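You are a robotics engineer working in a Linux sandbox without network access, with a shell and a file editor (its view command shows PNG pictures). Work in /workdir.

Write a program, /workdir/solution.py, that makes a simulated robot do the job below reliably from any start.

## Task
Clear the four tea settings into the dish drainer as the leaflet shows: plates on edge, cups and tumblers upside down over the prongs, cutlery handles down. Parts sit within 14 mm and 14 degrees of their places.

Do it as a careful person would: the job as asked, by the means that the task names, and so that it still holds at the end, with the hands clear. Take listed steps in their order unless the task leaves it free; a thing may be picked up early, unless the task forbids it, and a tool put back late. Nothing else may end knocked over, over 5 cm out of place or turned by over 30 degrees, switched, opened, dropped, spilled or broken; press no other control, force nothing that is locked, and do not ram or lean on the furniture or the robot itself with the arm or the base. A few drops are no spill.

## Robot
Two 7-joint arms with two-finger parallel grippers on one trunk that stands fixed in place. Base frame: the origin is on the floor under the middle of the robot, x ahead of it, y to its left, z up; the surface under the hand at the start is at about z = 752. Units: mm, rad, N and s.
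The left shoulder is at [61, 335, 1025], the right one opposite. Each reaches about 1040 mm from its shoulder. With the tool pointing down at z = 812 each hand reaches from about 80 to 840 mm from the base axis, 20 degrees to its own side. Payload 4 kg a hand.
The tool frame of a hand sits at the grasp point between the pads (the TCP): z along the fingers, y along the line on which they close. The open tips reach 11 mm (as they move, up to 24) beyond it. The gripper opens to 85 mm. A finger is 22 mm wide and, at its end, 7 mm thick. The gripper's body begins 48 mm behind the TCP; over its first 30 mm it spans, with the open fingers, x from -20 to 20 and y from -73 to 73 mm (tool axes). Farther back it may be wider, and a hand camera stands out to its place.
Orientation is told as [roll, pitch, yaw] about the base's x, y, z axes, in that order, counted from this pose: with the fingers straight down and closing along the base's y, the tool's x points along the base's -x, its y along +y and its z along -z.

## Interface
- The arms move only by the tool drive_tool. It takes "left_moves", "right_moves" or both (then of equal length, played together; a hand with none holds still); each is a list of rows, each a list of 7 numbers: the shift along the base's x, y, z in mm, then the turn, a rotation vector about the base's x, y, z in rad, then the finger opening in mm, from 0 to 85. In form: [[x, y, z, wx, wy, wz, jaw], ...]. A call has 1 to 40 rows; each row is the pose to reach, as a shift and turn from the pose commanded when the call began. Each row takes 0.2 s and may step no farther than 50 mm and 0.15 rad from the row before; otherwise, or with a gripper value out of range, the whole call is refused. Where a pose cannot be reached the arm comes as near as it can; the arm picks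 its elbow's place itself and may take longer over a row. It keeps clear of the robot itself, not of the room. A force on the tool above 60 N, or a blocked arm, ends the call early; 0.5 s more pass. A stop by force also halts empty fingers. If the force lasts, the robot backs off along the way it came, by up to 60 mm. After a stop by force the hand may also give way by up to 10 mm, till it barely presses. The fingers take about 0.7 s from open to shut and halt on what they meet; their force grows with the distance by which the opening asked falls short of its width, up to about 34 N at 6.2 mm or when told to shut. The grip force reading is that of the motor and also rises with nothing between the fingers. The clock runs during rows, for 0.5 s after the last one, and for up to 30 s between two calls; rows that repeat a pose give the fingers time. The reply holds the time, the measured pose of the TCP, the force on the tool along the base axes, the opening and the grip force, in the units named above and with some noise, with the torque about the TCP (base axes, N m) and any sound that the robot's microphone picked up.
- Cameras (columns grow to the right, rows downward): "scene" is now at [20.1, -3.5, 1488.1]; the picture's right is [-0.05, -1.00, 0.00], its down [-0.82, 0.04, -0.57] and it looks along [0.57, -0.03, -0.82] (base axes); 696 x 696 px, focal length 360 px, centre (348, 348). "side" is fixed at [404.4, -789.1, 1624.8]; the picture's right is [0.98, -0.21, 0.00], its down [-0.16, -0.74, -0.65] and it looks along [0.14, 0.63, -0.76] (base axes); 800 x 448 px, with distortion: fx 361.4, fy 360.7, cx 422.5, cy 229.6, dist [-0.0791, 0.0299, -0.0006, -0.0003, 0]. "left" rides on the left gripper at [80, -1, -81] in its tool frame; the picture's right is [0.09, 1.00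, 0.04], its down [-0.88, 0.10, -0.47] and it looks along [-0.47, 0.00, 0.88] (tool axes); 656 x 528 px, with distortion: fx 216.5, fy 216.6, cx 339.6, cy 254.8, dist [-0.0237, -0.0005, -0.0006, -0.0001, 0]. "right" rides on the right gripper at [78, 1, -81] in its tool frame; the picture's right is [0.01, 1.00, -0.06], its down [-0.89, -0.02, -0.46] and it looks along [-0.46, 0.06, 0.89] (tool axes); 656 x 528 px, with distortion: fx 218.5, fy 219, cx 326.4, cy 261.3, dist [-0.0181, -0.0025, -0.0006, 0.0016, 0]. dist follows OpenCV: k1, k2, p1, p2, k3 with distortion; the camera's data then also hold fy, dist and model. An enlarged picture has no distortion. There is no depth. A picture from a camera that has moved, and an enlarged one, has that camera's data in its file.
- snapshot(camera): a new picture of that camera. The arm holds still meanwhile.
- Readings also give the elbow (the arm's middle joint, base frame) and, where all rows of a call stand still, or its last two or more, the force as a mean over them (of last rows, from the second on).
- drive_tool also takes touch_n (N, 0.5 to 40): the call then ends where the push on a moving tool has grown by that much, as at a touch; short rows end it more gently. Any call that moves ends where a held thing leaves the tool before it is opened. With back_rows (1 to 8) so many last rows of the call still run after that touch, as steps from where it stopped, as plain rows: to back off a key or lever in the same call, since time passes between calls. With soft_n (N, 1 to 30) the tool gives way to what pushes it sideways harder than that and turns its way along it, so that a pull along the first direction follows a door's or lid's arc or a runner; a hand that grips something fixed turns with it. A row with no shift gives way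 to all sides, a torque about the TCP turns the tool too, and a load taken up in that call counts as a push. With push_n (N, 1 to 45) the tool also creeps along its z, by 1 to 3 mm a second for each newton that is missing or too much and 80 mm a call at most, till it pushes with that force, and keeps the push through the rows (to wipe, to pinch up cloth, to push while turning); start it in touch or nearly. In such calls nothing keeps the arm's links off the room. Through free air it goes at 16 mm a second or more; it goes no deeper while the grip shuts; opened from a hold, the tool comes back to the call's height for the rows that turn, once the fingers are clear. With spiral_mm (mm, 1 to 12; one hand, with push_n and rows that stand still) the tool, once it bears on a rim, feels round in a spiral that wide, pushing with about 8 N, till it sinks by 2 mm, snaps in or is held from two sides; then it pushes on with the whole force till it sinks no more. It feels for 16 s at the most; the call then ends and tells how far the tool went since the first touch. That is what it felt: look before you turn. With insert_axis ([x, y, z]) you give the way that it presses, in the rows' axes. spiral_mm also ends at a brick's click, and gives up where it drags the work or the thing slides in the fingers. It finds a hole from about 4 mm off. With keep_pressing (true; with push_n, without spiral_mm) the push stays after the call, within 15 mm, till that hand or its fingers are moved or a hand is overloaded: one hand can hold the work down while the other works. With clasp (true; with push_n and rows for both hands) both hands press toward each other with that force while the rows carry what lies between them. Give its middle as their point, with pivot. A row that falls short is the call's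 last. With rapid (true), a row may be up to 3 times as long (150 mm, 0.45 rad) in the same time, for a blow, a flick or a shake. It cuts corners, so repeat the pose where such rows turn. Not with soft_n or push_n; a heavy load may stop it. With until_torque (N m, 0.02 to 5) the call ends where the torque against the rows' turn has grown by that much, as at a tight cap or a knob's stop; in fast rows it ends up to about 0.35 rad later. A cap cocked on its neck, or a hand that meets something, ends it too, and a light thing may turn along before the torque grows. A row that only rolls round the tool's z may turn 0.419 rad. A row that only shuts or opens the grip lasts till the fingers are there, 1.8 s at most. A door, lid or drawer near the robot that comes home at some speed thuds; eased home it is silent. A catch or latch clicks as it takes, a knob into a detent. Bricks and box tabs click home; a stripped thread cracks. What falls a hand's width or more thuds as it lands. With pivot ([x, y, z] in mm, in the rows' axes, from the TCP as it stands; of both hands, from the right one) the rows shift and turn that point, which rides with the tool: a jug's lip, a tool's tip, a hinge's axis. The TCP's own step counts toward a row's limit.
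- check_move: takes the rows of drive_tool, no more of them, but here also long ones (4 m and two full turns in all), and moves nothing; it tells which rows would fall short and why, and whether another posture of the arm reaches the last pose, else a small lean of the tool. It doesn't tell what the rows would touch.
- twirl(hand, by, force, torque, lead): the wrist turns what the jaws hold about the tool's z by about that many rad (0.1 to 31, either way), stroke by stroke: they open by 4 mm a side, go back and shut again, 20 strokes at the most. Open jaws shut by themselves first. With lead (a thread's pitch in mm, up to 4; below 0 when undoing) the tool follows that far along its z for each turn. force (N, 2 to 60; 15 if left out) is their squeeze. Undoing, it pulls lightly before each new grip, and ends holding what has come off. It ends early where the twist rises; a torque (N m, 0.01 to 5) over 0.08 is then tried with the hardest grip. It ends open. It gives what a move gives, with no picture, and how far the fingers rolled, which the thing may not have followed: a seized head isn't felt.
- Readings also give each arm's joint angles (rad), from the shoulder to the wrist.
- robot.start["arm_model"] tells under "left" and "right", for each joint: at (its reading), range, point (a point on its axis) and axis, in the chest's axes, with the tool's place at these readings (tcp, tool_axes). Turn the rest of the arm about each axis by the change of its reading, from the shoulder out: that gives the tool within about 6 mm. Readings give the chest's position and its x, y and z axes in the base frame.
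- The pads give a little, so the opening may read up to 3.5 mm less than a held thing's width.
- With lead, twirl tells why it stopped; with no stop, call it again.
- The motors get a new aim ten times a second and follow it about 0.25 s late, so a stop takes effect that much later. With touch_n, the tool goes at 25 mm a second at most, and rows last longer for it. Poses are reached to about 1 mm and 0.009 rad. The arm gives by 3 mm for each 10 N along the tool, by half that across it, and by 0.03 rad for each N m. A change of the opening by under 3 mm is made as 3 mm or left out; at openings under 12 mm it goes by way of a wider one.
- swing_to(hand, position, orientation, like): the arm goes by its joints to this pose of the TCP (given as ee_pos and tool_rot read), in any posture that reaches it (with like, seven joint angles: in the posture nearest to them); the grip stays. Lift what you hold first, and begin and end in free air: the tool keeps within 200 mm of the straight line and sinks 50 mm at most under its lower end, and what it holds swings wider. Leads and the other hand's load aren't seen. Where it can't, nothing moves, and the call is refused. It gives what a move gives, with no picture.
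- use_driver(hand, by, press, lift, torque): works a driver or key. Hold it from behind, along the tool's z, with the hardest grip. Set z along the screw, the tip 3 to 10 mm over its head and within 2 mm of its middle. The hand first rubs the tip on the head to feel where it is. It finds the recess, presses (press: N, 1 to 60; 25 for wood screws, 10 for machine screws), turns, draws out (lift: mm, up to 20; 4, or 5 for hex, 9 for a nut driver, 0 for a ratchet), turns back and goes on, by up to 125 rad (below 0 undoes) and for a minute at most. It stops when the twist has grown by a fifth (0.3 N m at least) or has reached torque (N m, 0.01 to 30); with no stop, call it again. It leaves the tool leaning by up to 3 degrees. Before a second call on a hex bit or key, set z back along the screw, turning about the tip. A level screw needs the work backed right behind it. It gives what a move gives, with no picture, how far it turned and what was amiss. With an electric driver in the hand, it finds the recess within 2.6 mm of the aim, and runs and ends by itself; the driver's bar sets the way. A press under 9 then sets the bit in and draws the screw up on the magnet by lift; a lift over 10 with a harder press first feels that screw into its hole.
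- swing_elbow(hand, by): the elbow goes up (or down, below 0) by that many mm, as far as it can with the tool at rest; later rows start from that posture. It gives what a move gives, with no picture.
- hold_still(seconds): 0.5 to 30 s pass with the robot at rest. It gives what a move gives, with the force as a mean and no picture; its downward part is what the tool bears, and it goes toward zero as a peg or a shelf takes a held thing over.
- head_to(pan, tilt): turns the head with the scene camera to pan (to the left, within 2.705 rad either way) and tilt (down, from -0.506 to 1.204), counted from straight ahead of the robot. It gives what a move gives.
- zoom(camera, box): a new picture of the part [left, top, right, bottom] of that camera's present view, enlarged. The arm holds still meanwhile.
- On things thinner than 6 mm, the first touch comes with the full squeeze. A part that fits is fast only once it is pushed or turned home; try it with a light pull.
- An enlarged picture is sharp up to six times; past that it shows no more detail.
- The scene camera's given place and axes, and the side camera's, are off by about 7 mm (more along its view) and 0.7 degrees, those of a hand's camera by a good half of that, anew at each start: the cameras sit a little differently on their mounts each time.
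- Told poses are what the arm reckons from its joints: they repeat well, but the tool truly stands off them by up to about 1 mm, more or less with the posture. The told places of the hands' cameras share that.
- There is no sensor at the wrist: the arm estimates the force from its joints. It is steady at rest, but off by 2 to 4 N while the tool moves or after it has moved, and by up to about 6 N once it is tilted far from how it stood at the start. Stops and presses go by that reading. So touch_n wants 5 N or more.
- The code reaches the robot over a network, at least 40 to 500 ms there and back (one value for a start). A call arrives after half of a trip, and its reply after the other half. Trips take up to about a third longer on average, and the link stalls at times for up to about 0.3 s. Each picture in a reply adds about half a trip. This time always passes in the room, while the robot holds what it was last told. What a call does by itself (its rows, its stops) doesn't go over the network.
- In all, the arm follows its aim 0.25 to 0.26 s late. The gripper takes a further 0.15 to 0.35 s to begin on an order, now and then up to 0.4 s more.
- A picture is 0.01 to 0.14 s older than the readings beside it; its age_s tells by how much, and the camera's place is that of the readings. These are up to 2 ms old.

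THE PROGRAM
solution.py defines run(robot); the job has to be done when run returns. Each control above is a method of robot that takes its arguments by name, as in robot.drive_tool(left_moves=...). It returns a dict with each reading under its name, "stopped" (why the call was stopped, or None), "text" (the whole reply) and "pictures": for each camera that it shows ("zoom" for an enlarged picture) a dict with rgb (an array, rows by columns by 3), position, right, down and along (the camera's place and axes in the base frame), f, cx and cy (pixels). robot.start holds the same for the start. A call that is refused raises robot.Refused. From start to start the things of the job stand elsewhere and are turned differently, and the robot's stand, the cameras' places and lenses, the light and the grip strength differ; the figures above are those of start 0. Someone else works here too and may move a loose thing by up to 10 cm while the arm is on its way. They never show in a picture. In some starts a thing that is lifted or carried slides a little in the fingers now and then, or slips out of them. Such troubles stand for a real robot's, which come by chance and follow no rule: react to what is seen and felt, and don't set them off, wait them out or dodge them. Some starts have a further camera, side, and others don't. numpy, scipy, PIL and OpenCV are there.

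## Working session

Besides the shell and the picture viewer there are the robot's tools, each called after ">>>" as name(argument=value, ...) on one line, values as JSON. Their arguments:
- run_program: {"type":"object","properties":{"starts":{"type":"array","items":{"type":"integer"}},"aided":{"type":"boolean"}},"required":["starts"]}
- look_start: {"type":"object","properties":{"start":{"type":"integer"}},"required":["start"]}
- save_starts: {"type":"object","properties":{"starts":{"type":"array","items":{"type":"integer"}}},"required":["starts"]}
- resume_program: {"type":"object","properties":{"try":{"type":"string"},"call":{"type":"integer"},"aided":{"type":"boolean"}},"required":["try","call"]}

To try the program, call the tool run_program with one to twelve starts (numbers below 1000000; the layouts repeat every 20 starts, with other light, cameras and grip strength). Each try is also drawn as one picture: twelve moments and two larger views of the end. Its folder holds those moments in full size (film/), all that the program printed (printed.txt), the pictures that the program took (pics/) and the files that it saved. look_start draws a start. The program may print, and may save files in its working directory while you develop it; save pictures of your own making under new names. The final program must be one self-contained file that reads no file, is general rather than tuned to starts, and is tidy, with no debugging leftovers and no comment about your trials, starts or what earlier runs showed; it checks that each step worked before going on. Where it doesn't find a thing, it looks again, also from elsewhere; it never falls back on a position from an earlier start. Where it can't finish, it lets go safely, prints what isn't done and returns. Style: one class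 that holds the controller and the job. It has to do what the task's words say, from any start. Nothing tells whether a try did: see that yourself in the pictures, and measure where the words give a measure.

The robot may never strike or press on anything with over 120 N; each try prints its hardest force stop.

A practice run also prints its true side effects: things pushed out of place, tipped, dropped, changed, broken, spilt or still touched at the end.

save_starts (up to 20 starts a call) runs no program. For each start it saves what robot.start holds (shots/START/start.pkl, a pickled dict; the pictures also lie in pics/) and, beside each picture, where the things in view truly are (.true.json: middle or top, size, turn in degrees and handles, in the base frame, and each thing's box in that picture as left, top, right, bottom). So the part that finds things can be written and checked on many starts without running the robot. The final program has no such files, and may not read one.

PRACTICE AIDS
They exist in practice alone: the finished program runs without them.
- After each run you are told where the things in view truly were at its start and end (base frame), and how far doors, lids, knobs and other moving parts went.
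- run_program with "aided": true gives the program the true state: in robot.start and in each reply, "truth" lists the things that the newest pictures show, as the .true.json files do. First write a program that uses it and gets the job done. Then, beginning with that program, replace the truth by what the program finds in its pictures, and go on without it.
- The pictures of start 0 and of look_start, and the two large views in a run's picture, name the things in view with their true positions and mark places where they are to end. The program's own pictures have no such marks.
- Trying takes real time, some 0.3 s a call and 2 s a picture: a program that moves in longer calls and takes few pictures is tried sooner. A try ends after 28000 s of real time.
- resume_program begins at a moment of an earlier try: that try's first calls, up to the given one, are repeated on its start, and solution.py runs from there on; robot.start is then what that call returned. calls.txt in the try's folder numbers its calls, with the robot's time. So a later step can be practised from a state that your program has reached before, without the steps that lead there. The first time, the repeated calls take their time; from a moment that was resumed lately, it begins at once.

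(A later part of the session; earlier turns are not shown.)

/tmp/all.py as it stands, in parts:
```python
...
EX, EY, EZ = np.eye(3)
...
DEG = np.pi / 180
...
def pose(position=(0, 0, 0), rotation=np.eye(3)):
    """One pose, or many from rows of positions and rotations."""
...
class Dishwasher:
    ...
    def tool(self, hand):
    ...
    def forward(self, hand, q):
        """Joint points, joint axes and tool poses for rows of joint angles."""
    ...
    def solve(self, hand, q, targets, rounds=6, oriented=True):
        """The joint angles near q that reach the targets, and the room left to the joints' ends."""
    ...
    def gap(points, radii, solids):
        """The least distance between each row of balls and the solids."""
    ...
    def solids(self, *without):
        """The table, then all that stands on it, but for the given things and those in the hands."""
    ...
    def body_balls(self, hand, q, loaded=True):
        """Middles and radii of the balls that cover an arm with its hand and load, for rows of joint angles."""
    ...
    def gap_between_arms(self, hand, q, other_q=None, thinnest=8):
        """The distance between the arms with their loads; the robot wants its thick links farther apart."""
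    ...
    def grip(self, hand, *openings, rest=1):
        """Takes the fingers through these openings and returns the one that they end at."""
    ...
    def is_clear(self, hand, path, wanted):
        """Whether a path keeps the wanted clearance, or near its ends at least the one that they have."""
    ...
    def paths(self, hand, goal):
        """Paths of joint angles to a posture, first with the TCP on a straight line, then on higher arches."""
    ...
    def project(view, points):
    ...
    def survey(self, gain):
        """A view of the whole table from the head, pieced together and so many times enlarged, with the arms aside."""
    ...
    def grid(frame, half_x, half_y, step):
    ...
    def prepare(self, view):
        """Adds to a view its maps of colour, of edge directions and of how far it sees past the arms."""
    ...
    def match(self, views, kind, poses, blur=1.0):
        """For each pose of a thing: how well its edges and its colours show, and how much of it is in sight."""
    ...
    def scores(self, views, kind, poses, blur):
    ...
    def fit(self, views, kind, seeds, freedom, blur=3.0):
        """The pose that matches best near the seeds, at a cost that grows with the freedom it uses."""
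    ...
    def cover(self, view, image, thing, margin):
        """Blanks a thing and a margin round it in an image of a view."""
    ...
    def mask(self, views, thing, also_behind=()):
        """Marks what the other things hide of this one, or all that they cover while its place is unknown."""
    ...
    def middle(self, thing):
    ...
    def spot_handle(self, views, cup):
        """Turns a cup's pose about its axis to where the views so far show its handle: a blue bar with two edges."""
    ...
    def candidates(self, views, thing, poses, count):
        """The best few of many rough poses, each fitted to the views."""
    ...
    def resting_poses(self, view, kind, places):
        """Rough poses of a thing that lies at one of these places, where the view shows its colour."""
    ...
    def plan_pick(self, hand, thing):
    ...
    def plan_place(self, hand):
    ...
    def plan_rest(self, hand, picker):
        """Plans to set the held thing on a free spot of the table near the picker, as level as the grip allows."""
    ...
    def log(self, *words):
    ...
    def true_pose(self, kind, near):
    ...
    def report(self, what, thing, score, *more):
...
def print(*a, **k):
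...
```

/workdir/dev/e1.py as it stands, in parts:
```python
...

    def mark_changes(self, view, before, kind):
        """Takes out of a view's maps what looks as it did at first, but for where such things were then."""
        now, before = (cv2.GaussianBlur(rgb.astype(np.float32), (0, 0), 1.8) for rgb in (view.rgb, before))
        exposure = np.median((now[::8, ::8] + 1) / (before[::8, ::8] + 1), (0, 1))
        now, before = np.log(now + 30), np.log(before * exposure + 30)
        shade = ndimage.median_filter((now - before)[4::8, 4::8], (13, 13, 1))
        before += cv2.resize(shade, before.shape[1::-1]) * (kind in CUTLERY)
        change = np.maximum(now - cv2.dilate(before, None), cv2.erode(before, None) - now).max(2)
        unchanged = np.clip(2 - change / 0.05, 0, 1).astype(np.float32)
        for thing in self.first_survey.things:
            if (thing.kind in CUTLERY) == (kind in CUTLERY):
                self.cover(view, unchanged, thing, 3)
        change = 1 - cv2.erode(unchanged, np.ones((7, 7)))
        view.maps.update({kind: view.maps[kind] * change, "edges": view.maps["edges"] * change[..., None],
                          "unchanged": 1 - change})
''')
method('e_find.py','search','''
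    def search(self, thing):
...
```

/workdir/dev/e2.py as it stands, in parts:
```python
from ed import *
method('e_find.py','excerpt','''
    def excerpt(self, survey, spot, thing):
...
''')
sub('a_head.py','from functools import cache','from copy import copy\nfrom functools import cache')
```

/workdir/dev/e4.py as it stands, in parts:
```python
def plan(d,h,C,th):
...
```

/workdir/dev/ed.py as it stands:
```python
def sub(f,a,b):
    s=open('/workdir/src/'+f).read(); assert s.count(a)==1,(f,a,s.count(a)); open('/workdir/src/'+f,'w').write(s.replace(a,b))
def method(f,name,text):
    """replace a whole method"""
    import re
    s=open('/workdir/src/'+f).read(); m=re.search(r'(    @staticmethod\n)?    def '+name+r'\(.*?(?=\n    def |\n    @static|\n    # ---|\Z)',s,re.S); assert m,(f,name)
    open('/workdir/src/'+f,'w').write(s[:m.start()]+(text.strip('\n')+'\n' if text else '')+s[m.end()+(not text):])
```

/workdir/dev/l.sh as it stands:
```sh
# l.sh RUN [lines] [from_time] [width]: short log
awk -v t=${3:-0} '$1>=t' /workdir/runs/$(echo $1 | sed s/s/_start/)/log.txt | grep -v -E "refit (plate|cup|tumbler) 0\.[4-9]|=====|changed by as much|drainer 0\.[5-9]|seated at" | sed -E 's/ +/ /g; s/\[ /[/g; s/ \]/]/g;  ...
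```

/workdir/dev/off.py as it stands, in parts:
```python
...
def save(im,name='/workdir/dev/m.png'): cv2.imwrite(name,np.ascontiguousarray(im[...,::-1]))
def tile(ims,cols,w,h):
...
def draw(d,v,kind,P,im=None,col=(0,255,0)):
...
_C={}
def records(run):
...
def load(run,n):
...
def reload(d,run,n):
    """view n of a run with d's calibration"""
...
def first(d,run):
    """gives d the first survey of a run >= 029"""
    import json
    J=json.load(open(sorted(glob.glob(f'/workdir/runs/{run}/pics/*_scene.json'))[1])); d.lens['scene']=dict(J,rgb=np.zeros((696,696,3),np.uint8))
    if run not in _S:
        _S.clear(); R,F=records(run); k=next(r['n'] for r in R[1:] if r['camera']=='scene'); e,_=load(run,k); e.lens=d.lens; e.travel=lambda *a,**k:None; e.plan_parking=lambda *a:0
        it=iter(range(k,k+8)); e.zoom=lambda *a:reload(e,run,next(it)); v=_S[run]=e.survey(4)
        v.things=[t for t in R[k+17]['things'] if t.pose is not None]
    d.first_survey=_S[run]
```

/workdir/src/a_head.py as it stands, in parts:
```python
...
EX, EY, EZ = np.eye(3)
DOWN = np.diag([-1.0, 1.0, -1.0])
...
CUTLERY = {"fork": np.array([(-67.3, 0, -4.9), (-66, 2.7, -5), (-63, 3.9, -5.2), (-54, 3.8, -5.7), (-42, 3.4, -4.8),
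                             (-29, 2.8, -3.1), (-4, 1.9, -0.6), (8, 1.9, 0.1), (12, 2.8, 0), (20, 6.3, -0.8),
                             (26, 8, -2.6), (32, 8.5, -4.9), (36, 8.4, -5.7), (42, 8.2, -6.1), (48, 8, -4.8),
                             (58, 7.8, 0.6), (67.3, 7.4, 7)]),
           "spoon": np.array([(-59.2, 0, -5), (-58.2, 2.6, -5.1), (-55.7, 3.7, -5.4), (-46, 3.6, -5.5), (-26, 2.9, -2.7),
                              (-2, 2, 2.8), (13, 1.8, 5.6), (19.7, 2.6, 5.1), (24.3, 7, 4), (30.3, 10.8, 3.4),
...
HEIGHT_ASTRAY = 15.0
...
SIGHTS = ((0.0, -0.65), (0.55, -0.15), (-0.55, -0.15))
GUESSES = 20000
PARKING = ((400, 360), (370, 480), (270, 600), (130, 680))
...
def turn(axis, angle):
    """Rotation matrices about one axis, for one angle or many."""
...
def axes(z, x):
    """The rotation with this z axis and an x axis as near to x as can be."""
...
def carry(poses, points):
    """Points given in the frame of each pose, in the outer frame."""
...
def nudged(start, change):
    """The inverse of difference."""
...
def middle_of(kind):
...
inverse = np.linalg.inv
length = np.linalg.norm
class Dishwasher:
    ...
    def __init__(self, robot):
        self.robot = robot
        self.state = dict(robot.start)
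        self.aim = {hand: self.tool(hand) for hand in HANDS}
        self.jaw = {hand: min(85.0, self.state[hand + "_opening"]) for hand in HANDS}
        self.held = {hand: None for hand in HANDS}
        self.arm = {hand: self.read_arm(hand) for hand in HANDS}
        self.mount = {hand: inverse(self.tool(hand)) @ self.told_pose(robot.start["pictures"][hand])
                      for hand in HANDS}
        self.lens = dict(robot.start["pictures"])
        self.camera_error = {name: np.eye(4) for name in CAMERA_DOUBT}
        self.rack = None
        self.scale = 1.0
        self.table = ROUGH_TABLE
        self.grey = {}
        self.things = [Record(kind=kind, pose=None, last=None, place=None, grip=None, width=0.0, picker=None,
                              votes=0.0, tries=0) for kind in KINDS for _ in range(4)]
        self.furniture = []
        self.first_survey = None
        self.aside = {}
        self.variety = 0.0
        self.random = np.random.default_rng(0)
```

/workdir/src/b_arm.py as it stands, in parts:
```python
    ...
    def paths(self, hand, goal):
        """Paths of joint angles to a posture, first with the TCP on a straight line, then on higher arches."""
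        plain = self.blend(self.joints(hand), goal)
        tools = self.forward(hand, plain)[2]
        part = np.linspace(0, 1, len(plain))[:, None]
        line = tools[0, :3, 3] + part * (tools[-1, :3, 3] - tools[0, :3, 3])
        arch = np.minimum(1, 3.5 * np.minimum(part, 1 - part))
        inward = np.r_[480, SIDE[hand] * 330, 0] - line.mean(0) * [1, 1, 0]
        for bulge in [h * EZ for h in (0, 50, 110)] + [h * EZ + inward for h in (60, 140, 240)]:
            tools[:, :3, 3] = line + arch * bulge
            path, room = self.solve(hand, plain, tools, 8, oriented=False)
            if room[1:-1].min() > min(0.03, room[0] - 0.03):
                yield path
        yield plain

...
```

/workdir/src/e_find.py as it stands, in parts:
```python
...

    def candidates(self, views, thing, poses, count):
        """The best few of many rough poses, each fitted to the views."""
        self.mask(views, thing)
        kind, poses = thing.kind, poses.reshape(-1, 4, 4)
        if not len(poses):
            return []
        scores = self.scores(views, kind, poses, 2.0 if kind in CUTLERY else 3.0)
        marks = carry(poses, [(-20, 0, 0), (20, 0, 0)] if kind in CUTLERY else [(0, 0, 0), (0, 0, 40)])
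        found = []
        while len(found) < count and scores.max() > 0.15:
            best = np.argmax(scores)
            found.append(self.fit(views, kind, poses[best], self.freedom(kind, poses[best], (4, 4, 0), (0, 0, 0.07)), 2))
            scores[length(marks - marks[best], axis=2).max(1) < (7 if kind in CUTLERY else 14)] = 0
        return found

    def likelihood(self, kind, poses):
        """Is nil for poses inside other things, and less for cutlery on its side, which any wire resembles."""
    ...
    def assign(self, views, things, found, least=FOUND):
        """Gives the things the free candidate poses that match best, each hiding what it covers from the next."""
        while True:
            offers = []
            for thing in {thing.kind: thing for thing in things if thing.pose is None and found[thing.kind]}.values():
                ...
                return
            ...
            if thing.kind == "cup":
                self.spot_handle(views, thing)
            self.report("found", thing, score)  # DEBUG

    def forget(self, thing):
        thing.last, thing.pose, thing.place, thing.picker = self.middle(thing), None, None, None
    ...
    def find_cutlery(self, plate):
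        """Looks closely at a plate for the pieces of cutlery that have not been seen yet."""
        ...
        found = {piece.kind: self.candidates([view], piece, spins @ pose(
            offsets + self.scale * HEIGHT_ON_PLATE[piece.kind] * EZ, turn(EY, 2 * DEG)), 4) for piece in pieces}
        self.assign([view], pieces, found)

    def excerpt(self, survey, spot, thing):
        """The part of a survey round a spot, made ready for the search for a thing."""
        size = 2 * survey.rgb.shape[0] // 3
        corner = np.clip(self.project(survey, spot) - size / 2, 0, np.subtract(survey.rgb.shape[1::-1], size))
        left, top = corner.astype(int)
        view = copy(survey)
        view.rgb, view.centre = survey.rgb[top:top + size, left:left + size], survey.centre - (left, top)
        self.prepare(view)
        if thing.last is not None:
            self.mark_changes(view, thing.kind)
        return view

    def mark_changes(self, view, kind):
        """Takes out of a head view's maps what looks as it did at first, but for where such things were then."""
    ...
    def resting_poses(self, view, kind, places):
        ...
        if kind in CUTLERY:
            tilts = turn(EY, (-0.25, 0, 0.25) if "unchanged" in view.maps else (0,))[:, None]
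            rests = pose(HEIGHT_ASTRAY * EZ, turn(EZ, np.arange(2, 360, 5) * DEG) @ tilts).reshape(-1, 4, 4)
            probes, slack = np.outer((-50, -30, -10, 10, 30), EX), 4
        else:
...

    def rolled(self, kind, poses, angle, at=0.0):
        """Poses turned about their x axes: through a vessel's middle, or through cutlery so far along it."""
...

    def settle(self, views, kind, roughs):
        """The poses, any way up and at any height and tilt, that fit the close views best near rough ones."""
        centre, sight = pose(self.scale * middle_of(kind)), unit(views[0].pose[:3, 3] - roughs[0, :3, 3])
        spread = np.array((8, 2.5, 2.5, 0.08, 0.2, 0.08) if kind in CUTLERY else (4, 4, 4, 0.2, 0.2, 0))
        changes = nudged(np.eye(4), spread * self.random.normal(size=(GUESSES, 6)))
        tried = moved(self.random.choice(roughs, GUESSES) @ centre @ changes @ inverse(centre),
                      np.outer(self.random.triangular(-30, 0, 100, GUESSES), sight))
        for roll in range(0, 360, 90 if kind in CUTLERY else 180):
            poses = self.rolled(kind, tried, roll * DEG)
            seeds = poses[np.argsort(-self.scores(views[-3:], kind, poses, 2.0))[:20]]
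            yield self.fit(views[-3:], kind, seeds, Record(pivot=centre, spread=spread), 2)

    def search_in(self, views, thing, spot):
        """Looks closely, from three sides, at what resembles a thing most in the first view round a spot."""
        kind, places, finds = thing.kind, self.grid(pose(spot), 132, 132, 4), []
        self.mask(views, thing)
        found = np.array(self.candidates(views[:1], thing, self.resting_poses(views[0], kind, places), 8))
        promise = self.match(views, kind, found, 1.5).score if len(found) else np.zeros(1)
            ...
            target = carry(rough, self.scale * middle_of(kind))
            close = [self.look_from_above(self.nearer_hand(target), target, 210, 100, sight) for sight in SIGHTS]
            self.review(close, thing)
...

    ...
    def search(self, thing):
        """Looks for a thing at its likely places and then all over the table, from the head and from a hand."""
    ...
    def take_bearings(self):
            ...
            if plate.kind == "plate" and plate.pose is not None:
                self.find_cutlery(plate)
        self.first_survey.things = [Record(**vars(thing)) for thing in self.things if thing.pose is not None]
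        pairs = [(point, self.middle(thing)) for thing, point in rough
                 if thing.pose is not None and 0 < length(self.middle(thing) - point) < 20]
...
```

View /workdir/dev/m.png

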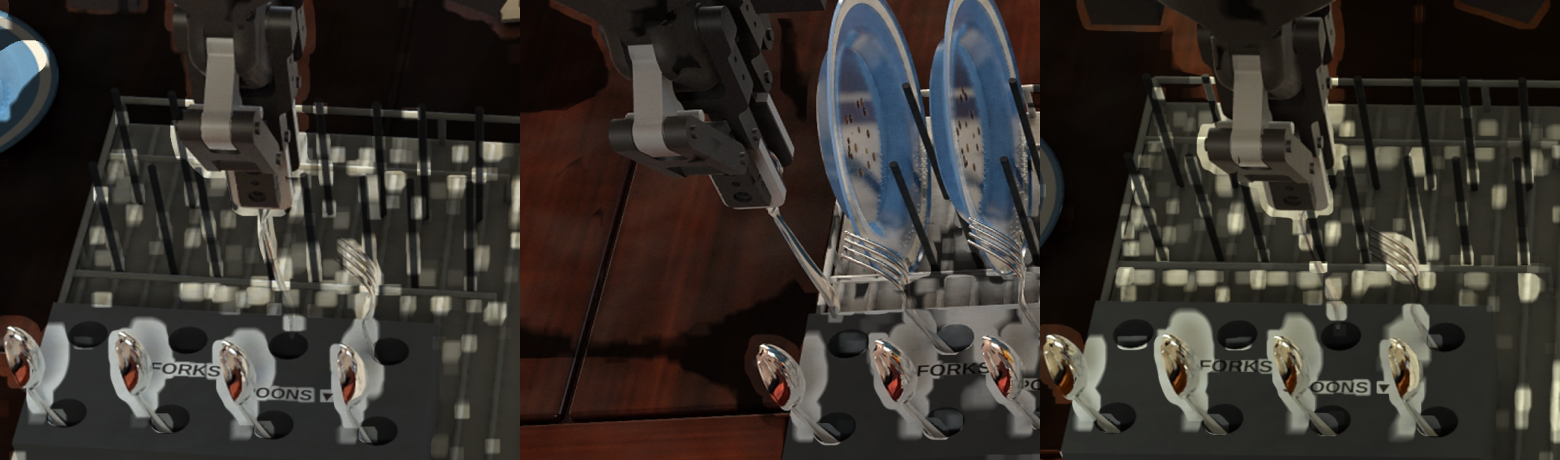

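```bash
cd /workdir/dev; export OMP_NUM_THREADS=1 OPENBLAS_NUM_THREADS=1; cat > e3.py <<'E'
from ed import *
method('e_find.py','excerpt','''
    def excerpt(self, survey, spot, thing):
        """The part of a survey round a spot, made ready for the search for a thing."""
        size = 2 * survey.rgb.shape[0] // 3
        corner = np.clip(self.project(survey, spot) - size / 2, 0, np.subtract(survey.rgb.shape[1::-1], size))
        left, top = corner.astype(int)
        view, part = copy(survey), np.s_[top:top + size, left:left + size]
        view.rgb, view.centre = survey.rgb[part], survey.centre - (left, top)
        self.prepare(view)
        if thing.last is not None:
            self.mark_changes(view, self.first_survey.rgb[part], thing.kind)
        return view
''')
method('e_find.py','mark_changes','''
    def mark_changes(self, view, before, kind):
        """Takes out of a view's maps what looks as it did at first, but for where such things were then."""
        now, before = (cv2.GaussianBlur(rgb.astype(np.float32), (0, 0), 1.8) for rgb in (view.rgb, before))
        exposure = np.median((now[::8, ::8] + 1) / (before[::8, ::8] + 1), (0, 1))
        now, before = np.log(now + 30), np.log(before * exposure + 30)
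        shade = ndimage.median_filter((now - before)[4::8, 4::8], (13, 13, 1))
        before += cv2.resize(shade, before.shape[1::-1]) * (kind in CUTLERY)
        change = np.maximum(now - cv2.dilate(before, None), cv2.erode(before, None) - now).max(2)
        unchanged = np.clip(2 - change / 0.05, 0, 1).astype(np.float32)
        for thing in self.first_finds:
            if (thing.kind in CUTLERY) == (kind in CUTLERY):
                self.cover(view, unchanged, thing, 3)
        change = 1 - cv2.erode(unchanged, np.ones((7, 7)))
        view.maps.update({kind: view.maps[kind] * change, "edges": view.maps["edges"] * change[..., None],
                          "unchanged": 1 - change})
''')
sub('e_find.py','''                self.find_cutlery(plate)
        self.first_survey.things = [Record(**vars(thing)) for thing in self.things if thing.pose is not None]
''','''                self.find_cutlery(plate)
''')
sub('e_find.py','''                self.spot_handle(views, thing)
            self.report("found"''','''                self.spot_handle(views, thing)
            if thing.last is None:
                self.first_finds.append(copy(thing))
            self.report("found"''')
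sub('a_head.py','''        self.first_survey = None
''','''        self.first_survey = None
        self.first_finds = []
''')
E
PYTHONPATH=. python3 e3.py; sed -i "s/    d.first_survey=_S\[run\]/    d.first_survey=_S[run]; d.first_finds=_S[run].things/" off.py
cat > t34.py <<'E'
from off import *
def setq(d,h,q):
    T=d.forward(h,np.array([q]))[2][0]; d.state[h+'_joint angles']=q; d.state[h+'_ee_pos']=T[:3,3]; d.state[h+'_tool_rot']=Rotation.from_matrix(T[:3,:3]@DOWN).as_euler('xyz'); d.aim[h]=T
def diag(d,plan):
    h=plan.hand; print('goal',plan.q,plan.way[0][:3,3])
    for p in d.paths(h,plan.q):
        a,b=d.gap(*d.body_balls(h,p),d.solids()),d.gap_between_arms(h,p); print(len(p),d.is_clear(h,p,8),'solids',a[[0,np.argmin(a),-1]],np.argmin(a),'arms',b[[0,np.argmin(b),-1]],np.argmin(b))
if __name__=='__main__':
    d,v=load('030_start103',111); setq(d,'right',[0.8,1.2,1.2,0.1,-1.,2.,-2.4]); d.variety=1
    print(d.tool('right')[:3,3]); diag(d,d.plan_rest('right','right'))
    d,v=load('030_start101',238); t=min((t for t in d.things if t.kind=='tumbler'),key=lambda t:length(d.middle(t)-(465,467,767))); p=d.plan_pick('left',t); q=d.solve('left',p.q[None],p.way[-1:],8)[0][0]; setq(d,'left',q)
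    t.grip=inverse(p.grip.tool); t.width=43; d.held['left']=t; d.state['left_opening']=43; diag(d,d.plan_place('left'))
E
python3 -W ignore t34.py; grep -E " 62[5-9]\.[0-9] s| 63[0-5]\.[0-9] s" ../runs/030_start103/calls.txt | awk '{print $4}' | uniq -c
```

```text
[574.3   86.16 964.51]
goal [-0.8   0.77 -0.14  1.58 -0.85  1.16 -0.9 ] [ 567.71 -462.21  913.73]
26 False solids [19.7  -5.87 72.67] 2 arms [220.87 220.87 611.88] 0
26 False solids [19.7  -4.34 72.67] 2 arms [220.87 220.87 611.88] 0
26 False solids [19.7  -1.77 72.67] 2 arms [220.87 220.87 611.88] 0
26 False solids [19.7   2.57 72.67] 2 arms [220.87 220.87 611.88] 0
goal [ 0.81  0.69 -0.15  1.6   1.22  0.77  1.29] [586.35 -56.35 929.64]
55 False solids [ 37.79 -30.32  42.59] 28 arms [414.89 255.9  255.9 ] 54
55 False solids [ 37.79 -30.32  42.59] 44 arms [414.89 255.9  255.9 ] 54
55 False solids [37.79  0.68 42.59] 46 arms [414.89 255.9  255.9 ] 54
55 False solids [ 37.79 -27.54  42.59] 44 arms [414.89 255.9  255.9 ] 54
55 False solids [ 37.79 -19.54  42.59] 50 arms [414.89 255.9  255.9 ] 54
55 False solids [37.79  1.88 42.59] 51 arms [414.89 255.9  255.9 ] 54
55 False solids [ 37.79 -30.32  42.59] 31 arms [414.89 255.9  255.9 ] 54
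      3 drive_tool
```

```bash
cd /workdir/dev; export OMP_NUM_THREADS=1 OPENBLAS_NUM_THREADS=1; cat > e4.py <<'E'
from ed import *
sub('b_arm.py','''        for bulge in [h * EZ for h in (0, 50, 110)] + [h * EZ + inward for h in (60, 140, 240)]:
''','''        detours = self.random.uniform((-220, -200, 30), (80, 200, 300), (20, 3))
        for bulge in (*np.outer((0, 50, 110), EZ), *np.outer((60, 140, 240), EZ) + inward, *detours):
''')
sub('b_arm.py','first with the TCP on a straight line, then on higher arches.','with the TCP on a straight line, then on arches and detours.')
E
PYTHONPATH=. python3 e4.py; python3 -W ignore t34.py | awk '{print $1,$2}' | uniq -c;  sh l.sh 030s107 75 540 120 | grep -v -E "refit spoon|SEARCH fork [0-9]+ \[(0\.|[0-9]\.[0-9]? |1[0-9]\.)" | sed -E 's/(SEARCH fork [0-9]+ \[[^ ]+ [^ ]+ [^ ]+).*/\1/' | head -50
```

```text
      1 [574.3 86.16
      1 goal [-0.8
      3 26 False
      2 26 True
      1 26 False
      2 26 True
      1 26 False
      1 goal [
      6 55 False
      2 55 True
      2 55 False
      1 55 True
      2 55 False
      5 55 True
      2 55 False
      1 55 True
      1 55 False
      4 55 True
      1 55 False
 541 short: left stopped in row 3 (left hand): the held thing left the tool; the commanded pose is now the measured one 
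 544 TROUBLE a fork slipped out of the left hand
 545 short: right stopped in row 1 (left hand): the held thing left the tool; the commanded pose is now the measured one
 562 SEARCH fork 113 [38.2 35. 35.6
 578 examined 116 [653.3 333.9 770.3] [32.5 28.9 32.6 33.5]
 589 SEARCH fork 117 [32.1 34.2 33.3
 609 examined 120 [650.1 335.6 770.3] [34.5 29.6 36. 31.7]
 609 SEARCH fork 120 [34.9 34. 36.4
 628 examined 123 [650.4 335.5 770.3] [30.7 29.3 31.3 33.5]
 628 SEARCH fork 123 [23.8 23.8 22.2
 628 SEARCH fork 123 [32.2 33.3 31.8
 650 examined 126 [649.8 336. 770.3] [31.2 29.9 32. 34.1]
 650 SEARCH fork 126 [35.1 34.9 33.3
 672 examined 129 [650. 335.7 770.3] [32.1 28.4 29.1 34.5]
 780 SEARCH fork 138 [32.7 10.7 7.8
 798 examined 141 [663.5 1.3 770.3] [33.3 35.9 32. 33.4]
 883 TROUBLE a fork is nowhere to be seen
 894 SEARCH fork 156 [35. 33.4 34.7
 910 examined 159 [649.8 335.6 770.3] [35.1 34. 36.8 36.9]
 910 v159 found fork 0.37 [684. 325. 761.] y150 t169 | err [-6.8 4.2 -1.6] y-30 t169 [97.3 -58.9 12.4]
 922 v160 refit fork 0.76 [567. -368. 776.] y-3 t2 | err [-1.2 1.6 0.2] y-3 t9 [-0.5 -3.1 8.] d [0.2 0.9 0. -0. -0. -0.7
 922 pick right handle cost 0.6 z [-0. 0. -1.] jaw 19
 926 v161 refit fork 0.68 [567. -369. 776.] y-3 t2 | err [-1.4 1.5 0.2] y-3 t9 [-0.5 -3.3 8.] d [-0.2 -0.1 0. 0. 0. 0.2]
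 930 gripped 5.5 want 6.0 
 933 short: right stopped in row 3 (right hand): the held thing left the tool; the commanded pose is now the measured on
 935 TROUBLE a fork slipped out of the right hand
 936 short: left stopped in row 1 (right hand): the held thing left the tool; the commanded pose is now the measured one
 946 SEARCH fork 169 [53.6 45. 49.4
 960 examined 172 [493.7 -371.9 770.3] [70.7 39.6 47.8 33.6]
 960 v172 found fork 0.71 [489. -370. 774.] y8 t4 | err [0.1 0.9 -0.8] y7 t6 [-0.2 -1.3 7.7]
 972 v173 refit fork 0.75 [488. -371. 774.] y8 t4 | err [-1. 0.2 -0.8] y7 t6 [-0.1 -1.6 7.7] d [-1. -0.7 0. -0. -0. 0.2]
 972 pick right handle cost 0.1 z [-0. 0.1 -1.] jaw 19
 976 v174 refit fork 0.73 [488. -371. 774.] y8 t4 | err [-0.9 0.1 -0.8] y7 t6 [-0.2 -1.4 7.7] d [0. -0.1 0. -0. 0. -0.2]
 980 gripped 5.9 want 6.0 
 982 meet cost 5.7 [315. -27. 190.]
1000 v177 FIT fork 0.64 [675. -395. 945.] y160 t91 | err [3. 0.1 -0.7] y160 t88 [-2.1 -7.5 0.8] d [1.1 -0.2 0. 0.7 -1.1 
1009 taken 16.1 want 16.7 [0.1, 0.4, -0.2] [-0.6, 2.7, -1.1]
1011 place left 0 cost 1.7 z [0. -0. -1.] [0.1 0.8 -0.6 0.9 0.4 1.6 -2.1]
1023 v179 FIT fork 0.62 [603. 121. 902.] y-37 t90 | err [0.7 -0.8 -0.3] y170 t90 [-0.2 9.6 -0.8] d [-0.1 0.9 2.1 0.2 0.3
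1032 touched -0.6610316380010772 [-1.1, 1.2, 0.5]
1039 v182 FIT fork 0.67 [603. 126. 830.] y71 t94 | err [-0. -0.2 -1.1] y91 t94 [-1.4 5.3 -0.6] d [-0.8 0. -0.5 -0.7 1.3 
1039 SEAT fork 0 [-5.7 -0.5 -1.1] [-1.3 -4.1 0.4]
1046 v183 refit fork 0.65 [717. -395. 776.] y16 t2 d [-2.1 -0.1 0. -0. 0. 0.7]
1046 pick right handle cost 0.8 z [-0. -0. -1.] jaw 19 [0. 1. 0.3 0.7 -0.3 1.4 -2.6]
1050 v184 refit fork 0.57 [719. -394. 776.] y15 t2 d [1.9 0.7 0. 0. 0. -0.3]
1054 gripped 5.5 want 6.0 [-0.4, 1.1, 0.4]
1056 meet cost 5.3 [308. -24. 150.] [-0.9 1.1 -0.9 1.3 -0.1 1. 0.] [1.1 1.2 -0.1 1.3 2.4 1.2 -1.8]
1071 v187 FIT fork 0.49 [672. -392. 904.] y153 t52 d [-2.6 3. -1.4 -0.4 -0.7 -0.] 0 0.65 0.17 0.51
1078 taken 16.5 want 16.7 [-0.7, 0.5, -1.2] [-1.1, 1.4, 0.1]
1080 place left 1 cost 1.9 z [0. -0. -1.] [0.2 0.8 -0.6 0.8 0.4 1.6 -2.2]
```

```bash
cd /workdir/dev; export OMP_NUM_THREADS=1 OPENBLAS_NUM_THREADS=1; sh l.sh 030s107 22 1110 130 | grep -v "refit spoon" | sed -E 's/(SEARCH fork [0-9]+ \[[^ ]+ [^ ]+ [^ ]+).*/\1/'| head -16; cat >> off.py <<'E'
def resurvey(run,n):
    d,_=load(run,n); R,F=records(run); first(d,run); d.travel=lambda *a,**k:None; d.plan_parking=lambda *a:0; d.nview=n
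    it=iter(range(n-7,n+1)); d.zoom=lambda *a:reload(d,run,next(it)); return d,d.survey(4)
E
cat > t25.py <<'E'
# t25.py RUN last_tile : survey + three close views
from off import *
run,n=sys.argv[1].replace('s','_start'),int(sys.argv[2])
d,S=resurvey(run,n)
t=next(t for t in d.things if t.pose is None); kind=t.kind; last=np.r_[t.last[:2],d.table]; v=d.excerpt(S,last,t); d.mask([v],t); print(t.last)
F=np.array(d.candidates([v],t,d.resting_poses(v,kind,d.grid(pose(last),132,132,4)),8)); sc=d.match([v],kind,F,1.5).score; im=None
for f,s in zip(F,sc): print('%.2f'%s,f[:3,3].round(),round(np.arctan2(f[1,0],f[0,0])/DEG))
for k in np.argsort(-sc)[:3][::-1]: im=draw(d,v,kind,F[k],im,(0,255,0) if k==np.argmax(sc) else (255,0,0))
c=d.project(v,F[np.argmax(sc),:3,3]).astype(int); S=np.s_[max(0,c[1]-120):c[1]+120,max(0,c[0]-150):c[0]+150]
ims=[im[S],np.dstack([(1-v.maps['unchanged'])*255*(v.clear>5e3)]*3)[S],v.rgb[S]*1.2]
ims+=[reload(d,run,n+k).rgb*1.2 for k in (1,2,3)]
save(tile(ims,3,480,386))
E
python3 -W ignore t25.py 030s107 113
```

```text
1112 v193 refit fork 0.35 [684. 325. 761.] y150 t169 | err [-6.8 4.2 -1.6] y-30 t169 [97.3 -58.9 12.4] d [0. 0. 0. 0. 0. 0.]
1112 TROUBLE a fork is no longer where it was
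1123 SEARCH fork 201 [34.4 31.5 32.3
1138 examined 204 [649.9 336. 770.3] [34.6 34.2 37.2 37.]
1151 SEARCH fork 205 [25. 18.2 18.5
1151 SEARCH fork 205 [31.3 34.4 35.
1169 examined 208 [650.2 335.5 770.3] [30.4 36.5 29.4 35.3]
1169 SEARCH fork 208 [36.6 34.2 34.2
1189 examined 211 [655.7 332.4 770.3] [35. 42.7 34.6 33.6]
1189 v211 found fork 0.36 [693. 321. 758.] y-20 t94 | err [2.4 0.4 -4.6] y-30 t169 [-5.2 -10.7 6.5]
1204 v212 refit fork 0.32 [693. 321. 758.] y-20 t94 | err [2.4 0.4 -4.6] y-30 t169 [-5.2 -10.7 6.5] d [0. 0. 0. 0. 0. 0.]
1204 TROUBLE a fork is no longer where it was
1210 SEARCH fork 220 [31.8 33.4 34.8
1226 examined 223 [650.3 335.6 770.3] [33.7 29.8 34.6 27.1]
1247 examined 226 [686.1 317.1 770.3] [34.2 33.1 30.4 30.5]
1259 SEARCH fork 227 [22.2 22.1 26.8
[766.98 268.57 875.18]
0.38 [653. 334. 770.] 146
0.35 [663. 329. 770.] 158
0.35 [677. 326. 770.] -14
0.33 [669. 326. 770.] 157
0.34 [663. 330. 770.] -17
0.32 [681. 319. 770.] 158
0.37 [650. 335. 770.] 145
0.31 [671. 325. 770.] 146
```

View /workdir/dev/m.png

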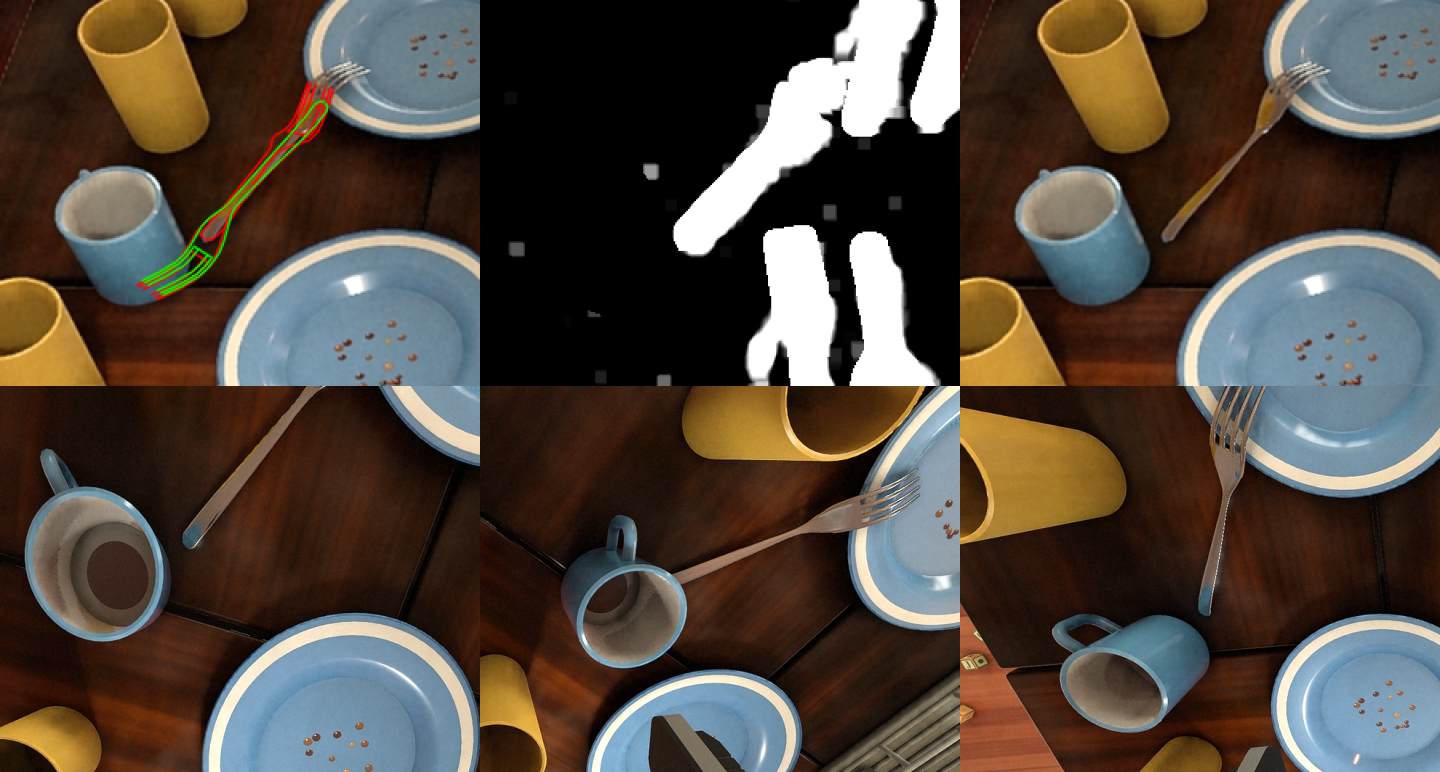

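```bash
cd /workdir/dev; export OMP_NUM_THREADS=1 OPENBLAS_NUM_THREADS=1
cat > t35.py <<'E'
# regression set: replay proposals + settle for all natural cutlery searches
from off import *
import re,off
RES={'023_start43':247,'024_start48':630,'025_start22':285,'026_start26':206,'027_start41':262,'028_start24':425}
def cases(run):
    L=open(f'/workdir/runs/{run}/log.txt').read().split('\n'); R,F=records(run); out=[]; tile=None
    for l in L:
        m=re.search(r'SEARCH (\w+) (\d+)',l)
        if m and R[int(m[2])-1]['camera']=='scene' and int(m[2])!=tile: tile,kind,cnt=int(m[2]),m[1],0
        m=re.search(r'examined (\d+) \[(.*?)\]',l)
        if m and (kind in CUTLERY)==(len(sys.argv)<3) and cnt<1: out.append((run,kind,tile,int(m[1]),np.array(m[2].split(),float))); cnt+=1
    return out
def one(c):
    run,kind,tile,n,target=c; R,F=records(run)
    if run in RES:
        S=pickle.load(open(min(glob.glob('res/*.pkl'),key=lambda p:abs(float(p[4:-4])-RES[run])),'rb')); d,_=load(run,tile); d.lens=S['lens']; d.first_survey=S['first_survey']; d.first_finds=getattr(d.first_survey,'things',[])
        d.travel=lambda *a,**k:None; d.plan_parking=lambda *a:0; it=iter(range(tile-7,tile+1)); d.zoom=lambda *a:reload(d,run,next(it)); sv=d.survey(4)
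    else: d,sv=resurvey(run,tile)
    d.random=np.random.default_rng(int(sys.argv[1])); t0=time.time()
    t=next(t for t in d.things if t.pose is None and t.kind==kind); last=np.r_[t.last[:2],d.table]; v=d.excerpt(sv,last,t); d.mask([v],t)
    d.seen=R[n-1]['truth']; T=d.true_pose(kind,target)
    P=d.resting_poses(v,kind,d.grid(pose(last),132,132,4)); found=np.array(d.candidates([v],t,P,8)); pr=d.match([v],kind,found,1.5).score*d.likelihood(kind,found); t1=time.time()
    def err(p): return ('%.0fmm y%+.0f'%(length(carry(p,middle_of(kind))-T['centre']),(np.arctan2(p[1,0],p[0,0])/DEG-T['yaw']+180)%360-180) if T else '?')+' t%.0f'%(np.arccos(p[2,2])/DEG)
    near=length(found[:,:3,3]-target,axis=1)<60
    if not near.any(): return f'{run[1:3]}s{run[9:]}:{tile} no proposal near; best {pr.max():.2f} {found[np.argmax(pr),:3,3]}'
    close=[reload(d,run,k) for k in (n-2,n-1,n)]; V=[v]+close; d.mask(V,t)
    poses=np.array(list(d.settle(V,kind,found[near&(pr>0.75*pr[near].max())]))); sc=d.match(V,kind,poses,1.2).score*d.likelihood(kind,poses); off._C.clear()
    return f"{run[1:3]}s{run[9:]}:{tile} {kind} t{T and T.get('tilt',0)} | {len(P)} rough {pr.max():.2f} {err(found[np.argmax(pr)])} | {sc.max():.2f} {err(poses[np.argmax(sc)])} next {np.sort(sc)[-2]:.2f} | {t1-t0:.0f}+{time.time()-t1:.0f}s"
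from multiprocessing import Pool
runs=list(RES)+[g.split('/')[-1] for g in sorted(glob.glob('/workdir/runs/029_start68')+glob.glob('/workdir/runs/0[3-9]*'))]
C=[]
for r in runs: C+=cases(r); off._C.clear()
for o in Pool(2).imap(one,C): print(o,flush=True)
E
cat > e5.py <<'E'
from ed import *
method('e_find.py','settle','''
    def settle(self, views, kind, roughs):
        """For each way up, the pose that fits the last three views best of those that look like the rough ones."""
        centre = pose(self.scale * middle_of(kind))
        middle = (roughs[0] @ centre)[:3, 3]
        sight = pose(middle, axes(views[0].pose[:3, 3] - middle, roughs[0, :3, 0]))
        spread = np.array((16, 2.5, 25, 0.08, 0.25, 0.05) if kind in CUTLERY else (4, 4, 30, 0.2, 0.2, 0.1))
        if kind in CUTLERY:
            roughs = np.r_[roughs, roughs @ pose(rotation=turn(EZ, np.pi))]
        for roll in range(0, 360, 90 if kind in CUTLERY else 180):
            poses = self.rolled(kind, roughs, roll * DEG)
            for reach in (1.0, 0.5):
                changes = sight @ nudged(np.eye(4), reach * spread * self.random.normal(size=(GUESSES, 6)))
                poses = np.r_[poses, changes @ inverse(sight) @ self.random.choice(poses, GUESSES)]
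                poses = poses[np.argsort(-self.scores(views[-3:], kind, poses, 1 + 2 * reach))[:150]]
            yield self.fit(views[-3:], kind, poses[:20], Record(pivot=centre, spread=SETTLING), 2)
''')
sub('a_head.py','GUESSES = 20000','GUESSES, SETTLING = 10000, np.array([6, 3, 3, 0.1, 0.15, 0.08])')
sub('e_find.py','''            tilts = turn(EY, (-0.25, 0, 0.25) if "unchanged" in view.maps else (0,))[:, None]
            rests = pose(HEIGHT_ASTRAY * EZ, turn(EZ, np.arange(2, 360, 5) * DEG) @ tilts).reshape(-1, 4, 4)
''','''            ways_up = turn(EY, (-0.25, 0, 0.25))[:, None] @ turn(EX, (0, np.pi)) if "unchanged" in view.maps else np.eye(3)
            spins = turn(EZ, np.arange(2, 360, 5) * DEG)[:, None, None]
            rests = pose(HEIGHT_ASTRAY * EZ, spins @ ways_up).reshape(-1, 4, 4)
''')
sub('e_find.py','target, 210, 100, sight) for sight in SIGHTS]','target, 210, 115, sight) for sight in SIGHTS]')
E
PYTHONPATH=. python3 e5.py; time python3 -W ignore t35.py 1
```

```text
23s43:8 spoon t176 | 76228 rough 0.41 13mm y-1 t0 | 0.48 1mm y+2 t171 next 0.47 | 2+4s
24s48:8 fork tNone | 33290 rough 0.47 ? t14 | 0.61 ? t11 next 0.47 | 2+6s
25s22:8 no proposal near; best 0.37 [411.05  27.35 760.62]
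26s26:8 spoon t16 | 5824 rough 0.54 4mm y-2 t14 | 0.62 1mm y+1 t14 next 0.52 | 1+4s
27s41:8 spoon t11 | 29330 rough 0.64 2mm y+2 t0 | 0.67 1mm y-1 t10 next 0.66 | 1+4s
28s24:8 no proposal near; best 0.46 [650.68 374.54 764.5 ]
28s24:45 no proposal near; best 0.45 [585.11 237.32 764.5 ]
28s24:59 fork tNone | 690774 rough 0.46 ? t14 | 0.40 ? t17 next 0.40 | 13+6s
28s24:74 no proposal near; best 0.45 [585.11 237.25 764.5 ]
28s24:91 no proposal near; best 0.45 [585.12 237.28 764.5 ]
28s24:106 no proposal near; best 0.45 [585.14 237.29 764.5 ]
29s68:45 spoon t10 | 15400 rough 0.72 5mm y-3 t14 | 0.66 1mm y-0 t10 next 0.56 | 1+5s
30s101:47 spoon t27 | 3438 rough 0.48 6mm y+1 t0 | 0.66 2mm y+0 t19 next 0.53 | 1+5s
30s103:87 fork t11 | 9060 rough 0.37 10mm y+10 t14 | 0.58 3mm y-0 t12 next 0.58 | 1+6s
30s103:100 fork t12 | 13824 rough 0.46 10mm y+4 t14 | 0.62 2mm y-0 t13 next 0.62 | 1+6s
30s103:119 fork t0 | 25578 rough 0.56 10mm y+0 t0 | 0.70 2mm y+0 t0 next 0.48 | 1+6s
30s107:57 spoon t11 | 8438 rough 0.52 6mm y-1 t14 | 0.73 2mm y+0 t11 next 0.72 | 1+5s
30s107:90 fork t9 | 5242 rough 0.50 5mm y-0 t14 | 0.71 2mm y+0 t10 next 0.49 | 1+6s
30s107:113 fork t169 | 35206 rough 0.45 12mm y-4 t166 | 0.56 1mm y+0 t169 next 0.56 | 2+6s
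30s107:156 fork t169 | 35216 rough 0.45 12mm y-3 t166 | 0.57 0mm y+0 t169 next 0.39 | 1+6s
30s107:169 fork t6 | 18222 rough 0.54 6mm y+1 t0 | 0.71 1mm y+1 t5 next 0.48 | 1+6s
30s107:201 fork t169 | 36226 rough 0.44 12mm y-3 t166 | 0.59 1mm y+0 t169 next 0.59 | 2+6s
30s107:220 fork t169 | 35782 rough 0.44 10mm y-3 t166 | 0.55 1mm y-1 t171 next 0.42 | 2+5s
real	1m38.666s
user	3m7.031s
sys	0m1.417s
```

```bash
cd /workdir/dev; grep -E "SEARCH|examined|found" ../runs/025_start22/log.txt | head -8 | sed -E 's/ +/ /g' | cut -c1-140;  grep -E "SEARCH|examined|found" ../runs/028_start24/log.txt | head -3 | sed -E 's/ +/ /g' | cut -c1-140; sh l.sh 030s107 14 1270 130 | grep -v "refit spoon" | sed -E 's/(SEARCH fork [0-9]+ \[[^ ]+ [^ ]+ [^ ]+).*/\1/'; grep -h "short: right stopped in row 1 (left" ../runs/030_start107/log.txt | head -1 | sed -E 's/ +/ /g' | cut -c1-500
```

```text
 291 SEARCH spoon 8 [37.4 25.7 37.5 28.1 25.2 29.2 22.3 26.2]
 312 examined 11 [ 524.5 -101.9 760.6] [46.9 34.5 42.6 23.8]
 334 examined 14 [407.6 24.1 760.6] [19.2 31.4 17. 33.9]
 354 examined 17 [415.1 74.4 760.6] [24.8 39.6 18.3 33.2]
 354 v17 found spoon 0.47 [ 520. -102. 763.] y138 t3
 433 SEARCH fork 8 [38.1 31.4 33.2 31.8 29.8 29.4 30.5 31.3]
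 454 examined 11 [595.6 232.3 764.5] [43.3 41.2 40.1 37.6]
 476 examined 14 [752.5 364.8 764.5] [19.2 30.3 22.6 24.8]
1276 examined 230 [691.4 320.6 770.3] [44. 33.9 55.2 38.3]
1276 v230 found fork 0.55 [691. 321. 763.] y-30 t170 | err [0.3 -0. 0.] y-30 t169 [-0.4 -2.2 -6.8]
1286 v231 refit fork 0.67 [691. 321. 763.] y-30 t170 | err [0.4 -0.2 0.] y-30 t169 [-0.5 -2.2 -6.8] d [0.1 -0.2 0. -0. 0. 0.]
1286 pick left shallow cost 6.0 z [0.3 -0.2 -0.9] jaw 19 [-0.5 0.8 -0.6 1.5 0.3 0.6 0.4]
1290 v232 refit fork 0.68 [692. 320. 763.] y-30 t170 | err [0.8 -0.9 0.] y-30 t169 [-0.5 -2.4 -6.8] d [0.4 -0.6 0. 0. 0. 0.1]
1297 gripped 6.4 want 6.0 [0.5, 0.3, 0.0]
1299 meet cost 5.9 [-286. 14. 182.] [-0.9 1.2 -1.3 1.4 0.4 0.8 1.8] [0.5 0.8 -0.1 1.3 -0.9 0.4 -1.2]
1311 v235 FIT fork 0.59 [700. 277. 904.] y-107 t137 | err [0.2 0.2 -0.8] y-107 t137 [2.4 -3.2 -5.4] d [1. 2.5 -0.9 -0.8 -0.3 0.1] 
1320 taken 16.1 want 16.7 [-0.1, 1.7, -0.7] [0.0, 0.9, -0.8]
1322 place right 2 cost 2.1 z [0. 0.3 -1.] [0.2 0.9 -1. 0.8 0.5 1.5 0.7]
1332 v237 FIT fork 0.51 [600. 34. 900.] y93 t91 | err [0.1 0.2 0.1] y175 t90 [0. 8.4 -0.8] d [0.2 -0.4 0.2 -1. 0. 0.4] 0 0.33 0.71
1332 drainer 0.48 0.75
1332 drainer search [38.4 40.3 29. 27.7]
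1345 touched -0.6611856761230683 [-1.1, 0.2, 0.1]
 545 short: right stopped in row 1 (left hand): the held thing left the tool; the commanded pose is now the measured one [-230.5 -374.7 59.7 -0. -0.1 0.3] [ 0.4 0.7 0.2 1. -0.2 1.4 -1.6] ['clock: 545.0', "right joints allow a turn about the tool's z of: [1.571, -5.236]", 'stopped in row 1 (left hand): the held thing left the tool; the commanded pose is now the measured one']
```

```bash
cd /workdir/dev; export OMP_NUM_THREADS=1 OPENBLAS_NUM_THREADS=1; cat > e6.py <<'E'
from ed import *
sub('e_find.py','''    def candidates(self, views, thing, poses, count):
        """The best few of many rough poses, each fitted to the views."""''','''    def candidates(self, views, thing, poses, count, apart=18.0):
        """The best few of many rough poses that lie so far apart, each fitted to the views."""''')
sub('e_find.py','.max(1) < (7 if kind in CUTLERY else 14)] = 0','.max(1) < apart] = 0')
sub('e_find.py','turn(EY, 2 * DEG)), 4) for piece in pieces}','turn(EY, 2 * DEG)), 4, 7) for piece in pieces}')
sub('e_find.py','self.resting_poses(views[0], kind, places), 8))','self.resting_poses(views[0], kind, places), 12))')
E
PYTHONPATH=. python3 e6.py; sed -i "s/d.candidates(\[v\],t,P,8)/d.candidates([v],t,P,12)/; s/,'28_start24':425//; s/,'028_start24':425//; s/\*d.likelihood(kind,found)//" t35.py; python3 -W ignore t35.py 2
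```

```text
23s43:8 spoon t176 | 76228 rough 0.42 13mm y-1 t0 | 0.48 2mm y+1 t174 next 0.39 | 2+5s
24s48:8 fork tNone | 33290 rough 0.47 ? t14 | 0.62 ? t11 next 0.47 | 2+6s
25s22:8 spoon tNone | 186856 rough 0.41 ? t166 | 0.47 ? t4 next 0.43 | 4+5s
26s26:8 spoon t16 | 5824 rough 0.54 4mm y-2 t14 | 0.62 1mm y+0 t13 next 0.52 | 1+5s
27s41:8 spoon t11 | 29330 rough 0.64 2mm y+2 t0 | 0.67 1mm y-1 t10 next 0.66 | 2+5s
29s68:45 spoon t10 | 15400 rough 0.70 4mm y-4 t14 | 0.67 1mm y-0 t11 next 0.56 | 1+5s
30s101:47 spoon t27 | 3438 rough 0.47 4mm y-10 t14 | 0.66 2mm y+0 t21 next 0.52 | 1+5s
30s103:87 fork t11 | 9060 rough 0.37 10mm y+10 t14 | 0.58 3mm y-0 t12 next 0.58 | 1+6s
30s103:100 fork t12 | 13824 rough 0.45 10mm y+4 t14 | 0.62 2mm y-0 t13 next 0.62 | 1+6s
30s103:119 fork t0 | 25578 rough 0.56 11mm y+0 t0 | 0.70 2mm y+0 t0 next 0.47 | 2+6s
30s107:57 spoon t11 | 8438 rough 0.52 6mm y-1 t14 | 0.73 2mm y+0 t11 next 0.58 | 1+5s
30s107:90 fork t9 | 5242 rough 0.45 6mm y+2 t14 | 0.71 2mm y+0 t10 next 0.50 | 1+6s
30s107:113 fork t169 | 35206 rough 0.44 10mm y-3 t166 | 0.55 1mm y+0 t169 next 0.38 | 2+6s
30s107:156 fork t169 | 35216 rough 0.45 12mm y-3 t166 | 0.56 0mm y+0 t169 next 0.38 | 2+6s
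30s107:169 fork t6 | 18222 rough 0.54 7mm y+1 t0 | 0.71 1mm y+1 t5 next 0.48 | 2+6s
30s107:201 fork t169 | 36226 rough 0.44 12mm y-3 t166 | 0.60 0mm y+0 t169 next 0.60 | 2+6s
30s107:220 fork t169 | 35782 rough 0.43 10mm y-3 t166 | 0.55 1mm y-1 t171 next 0.54 | 2+6s
```

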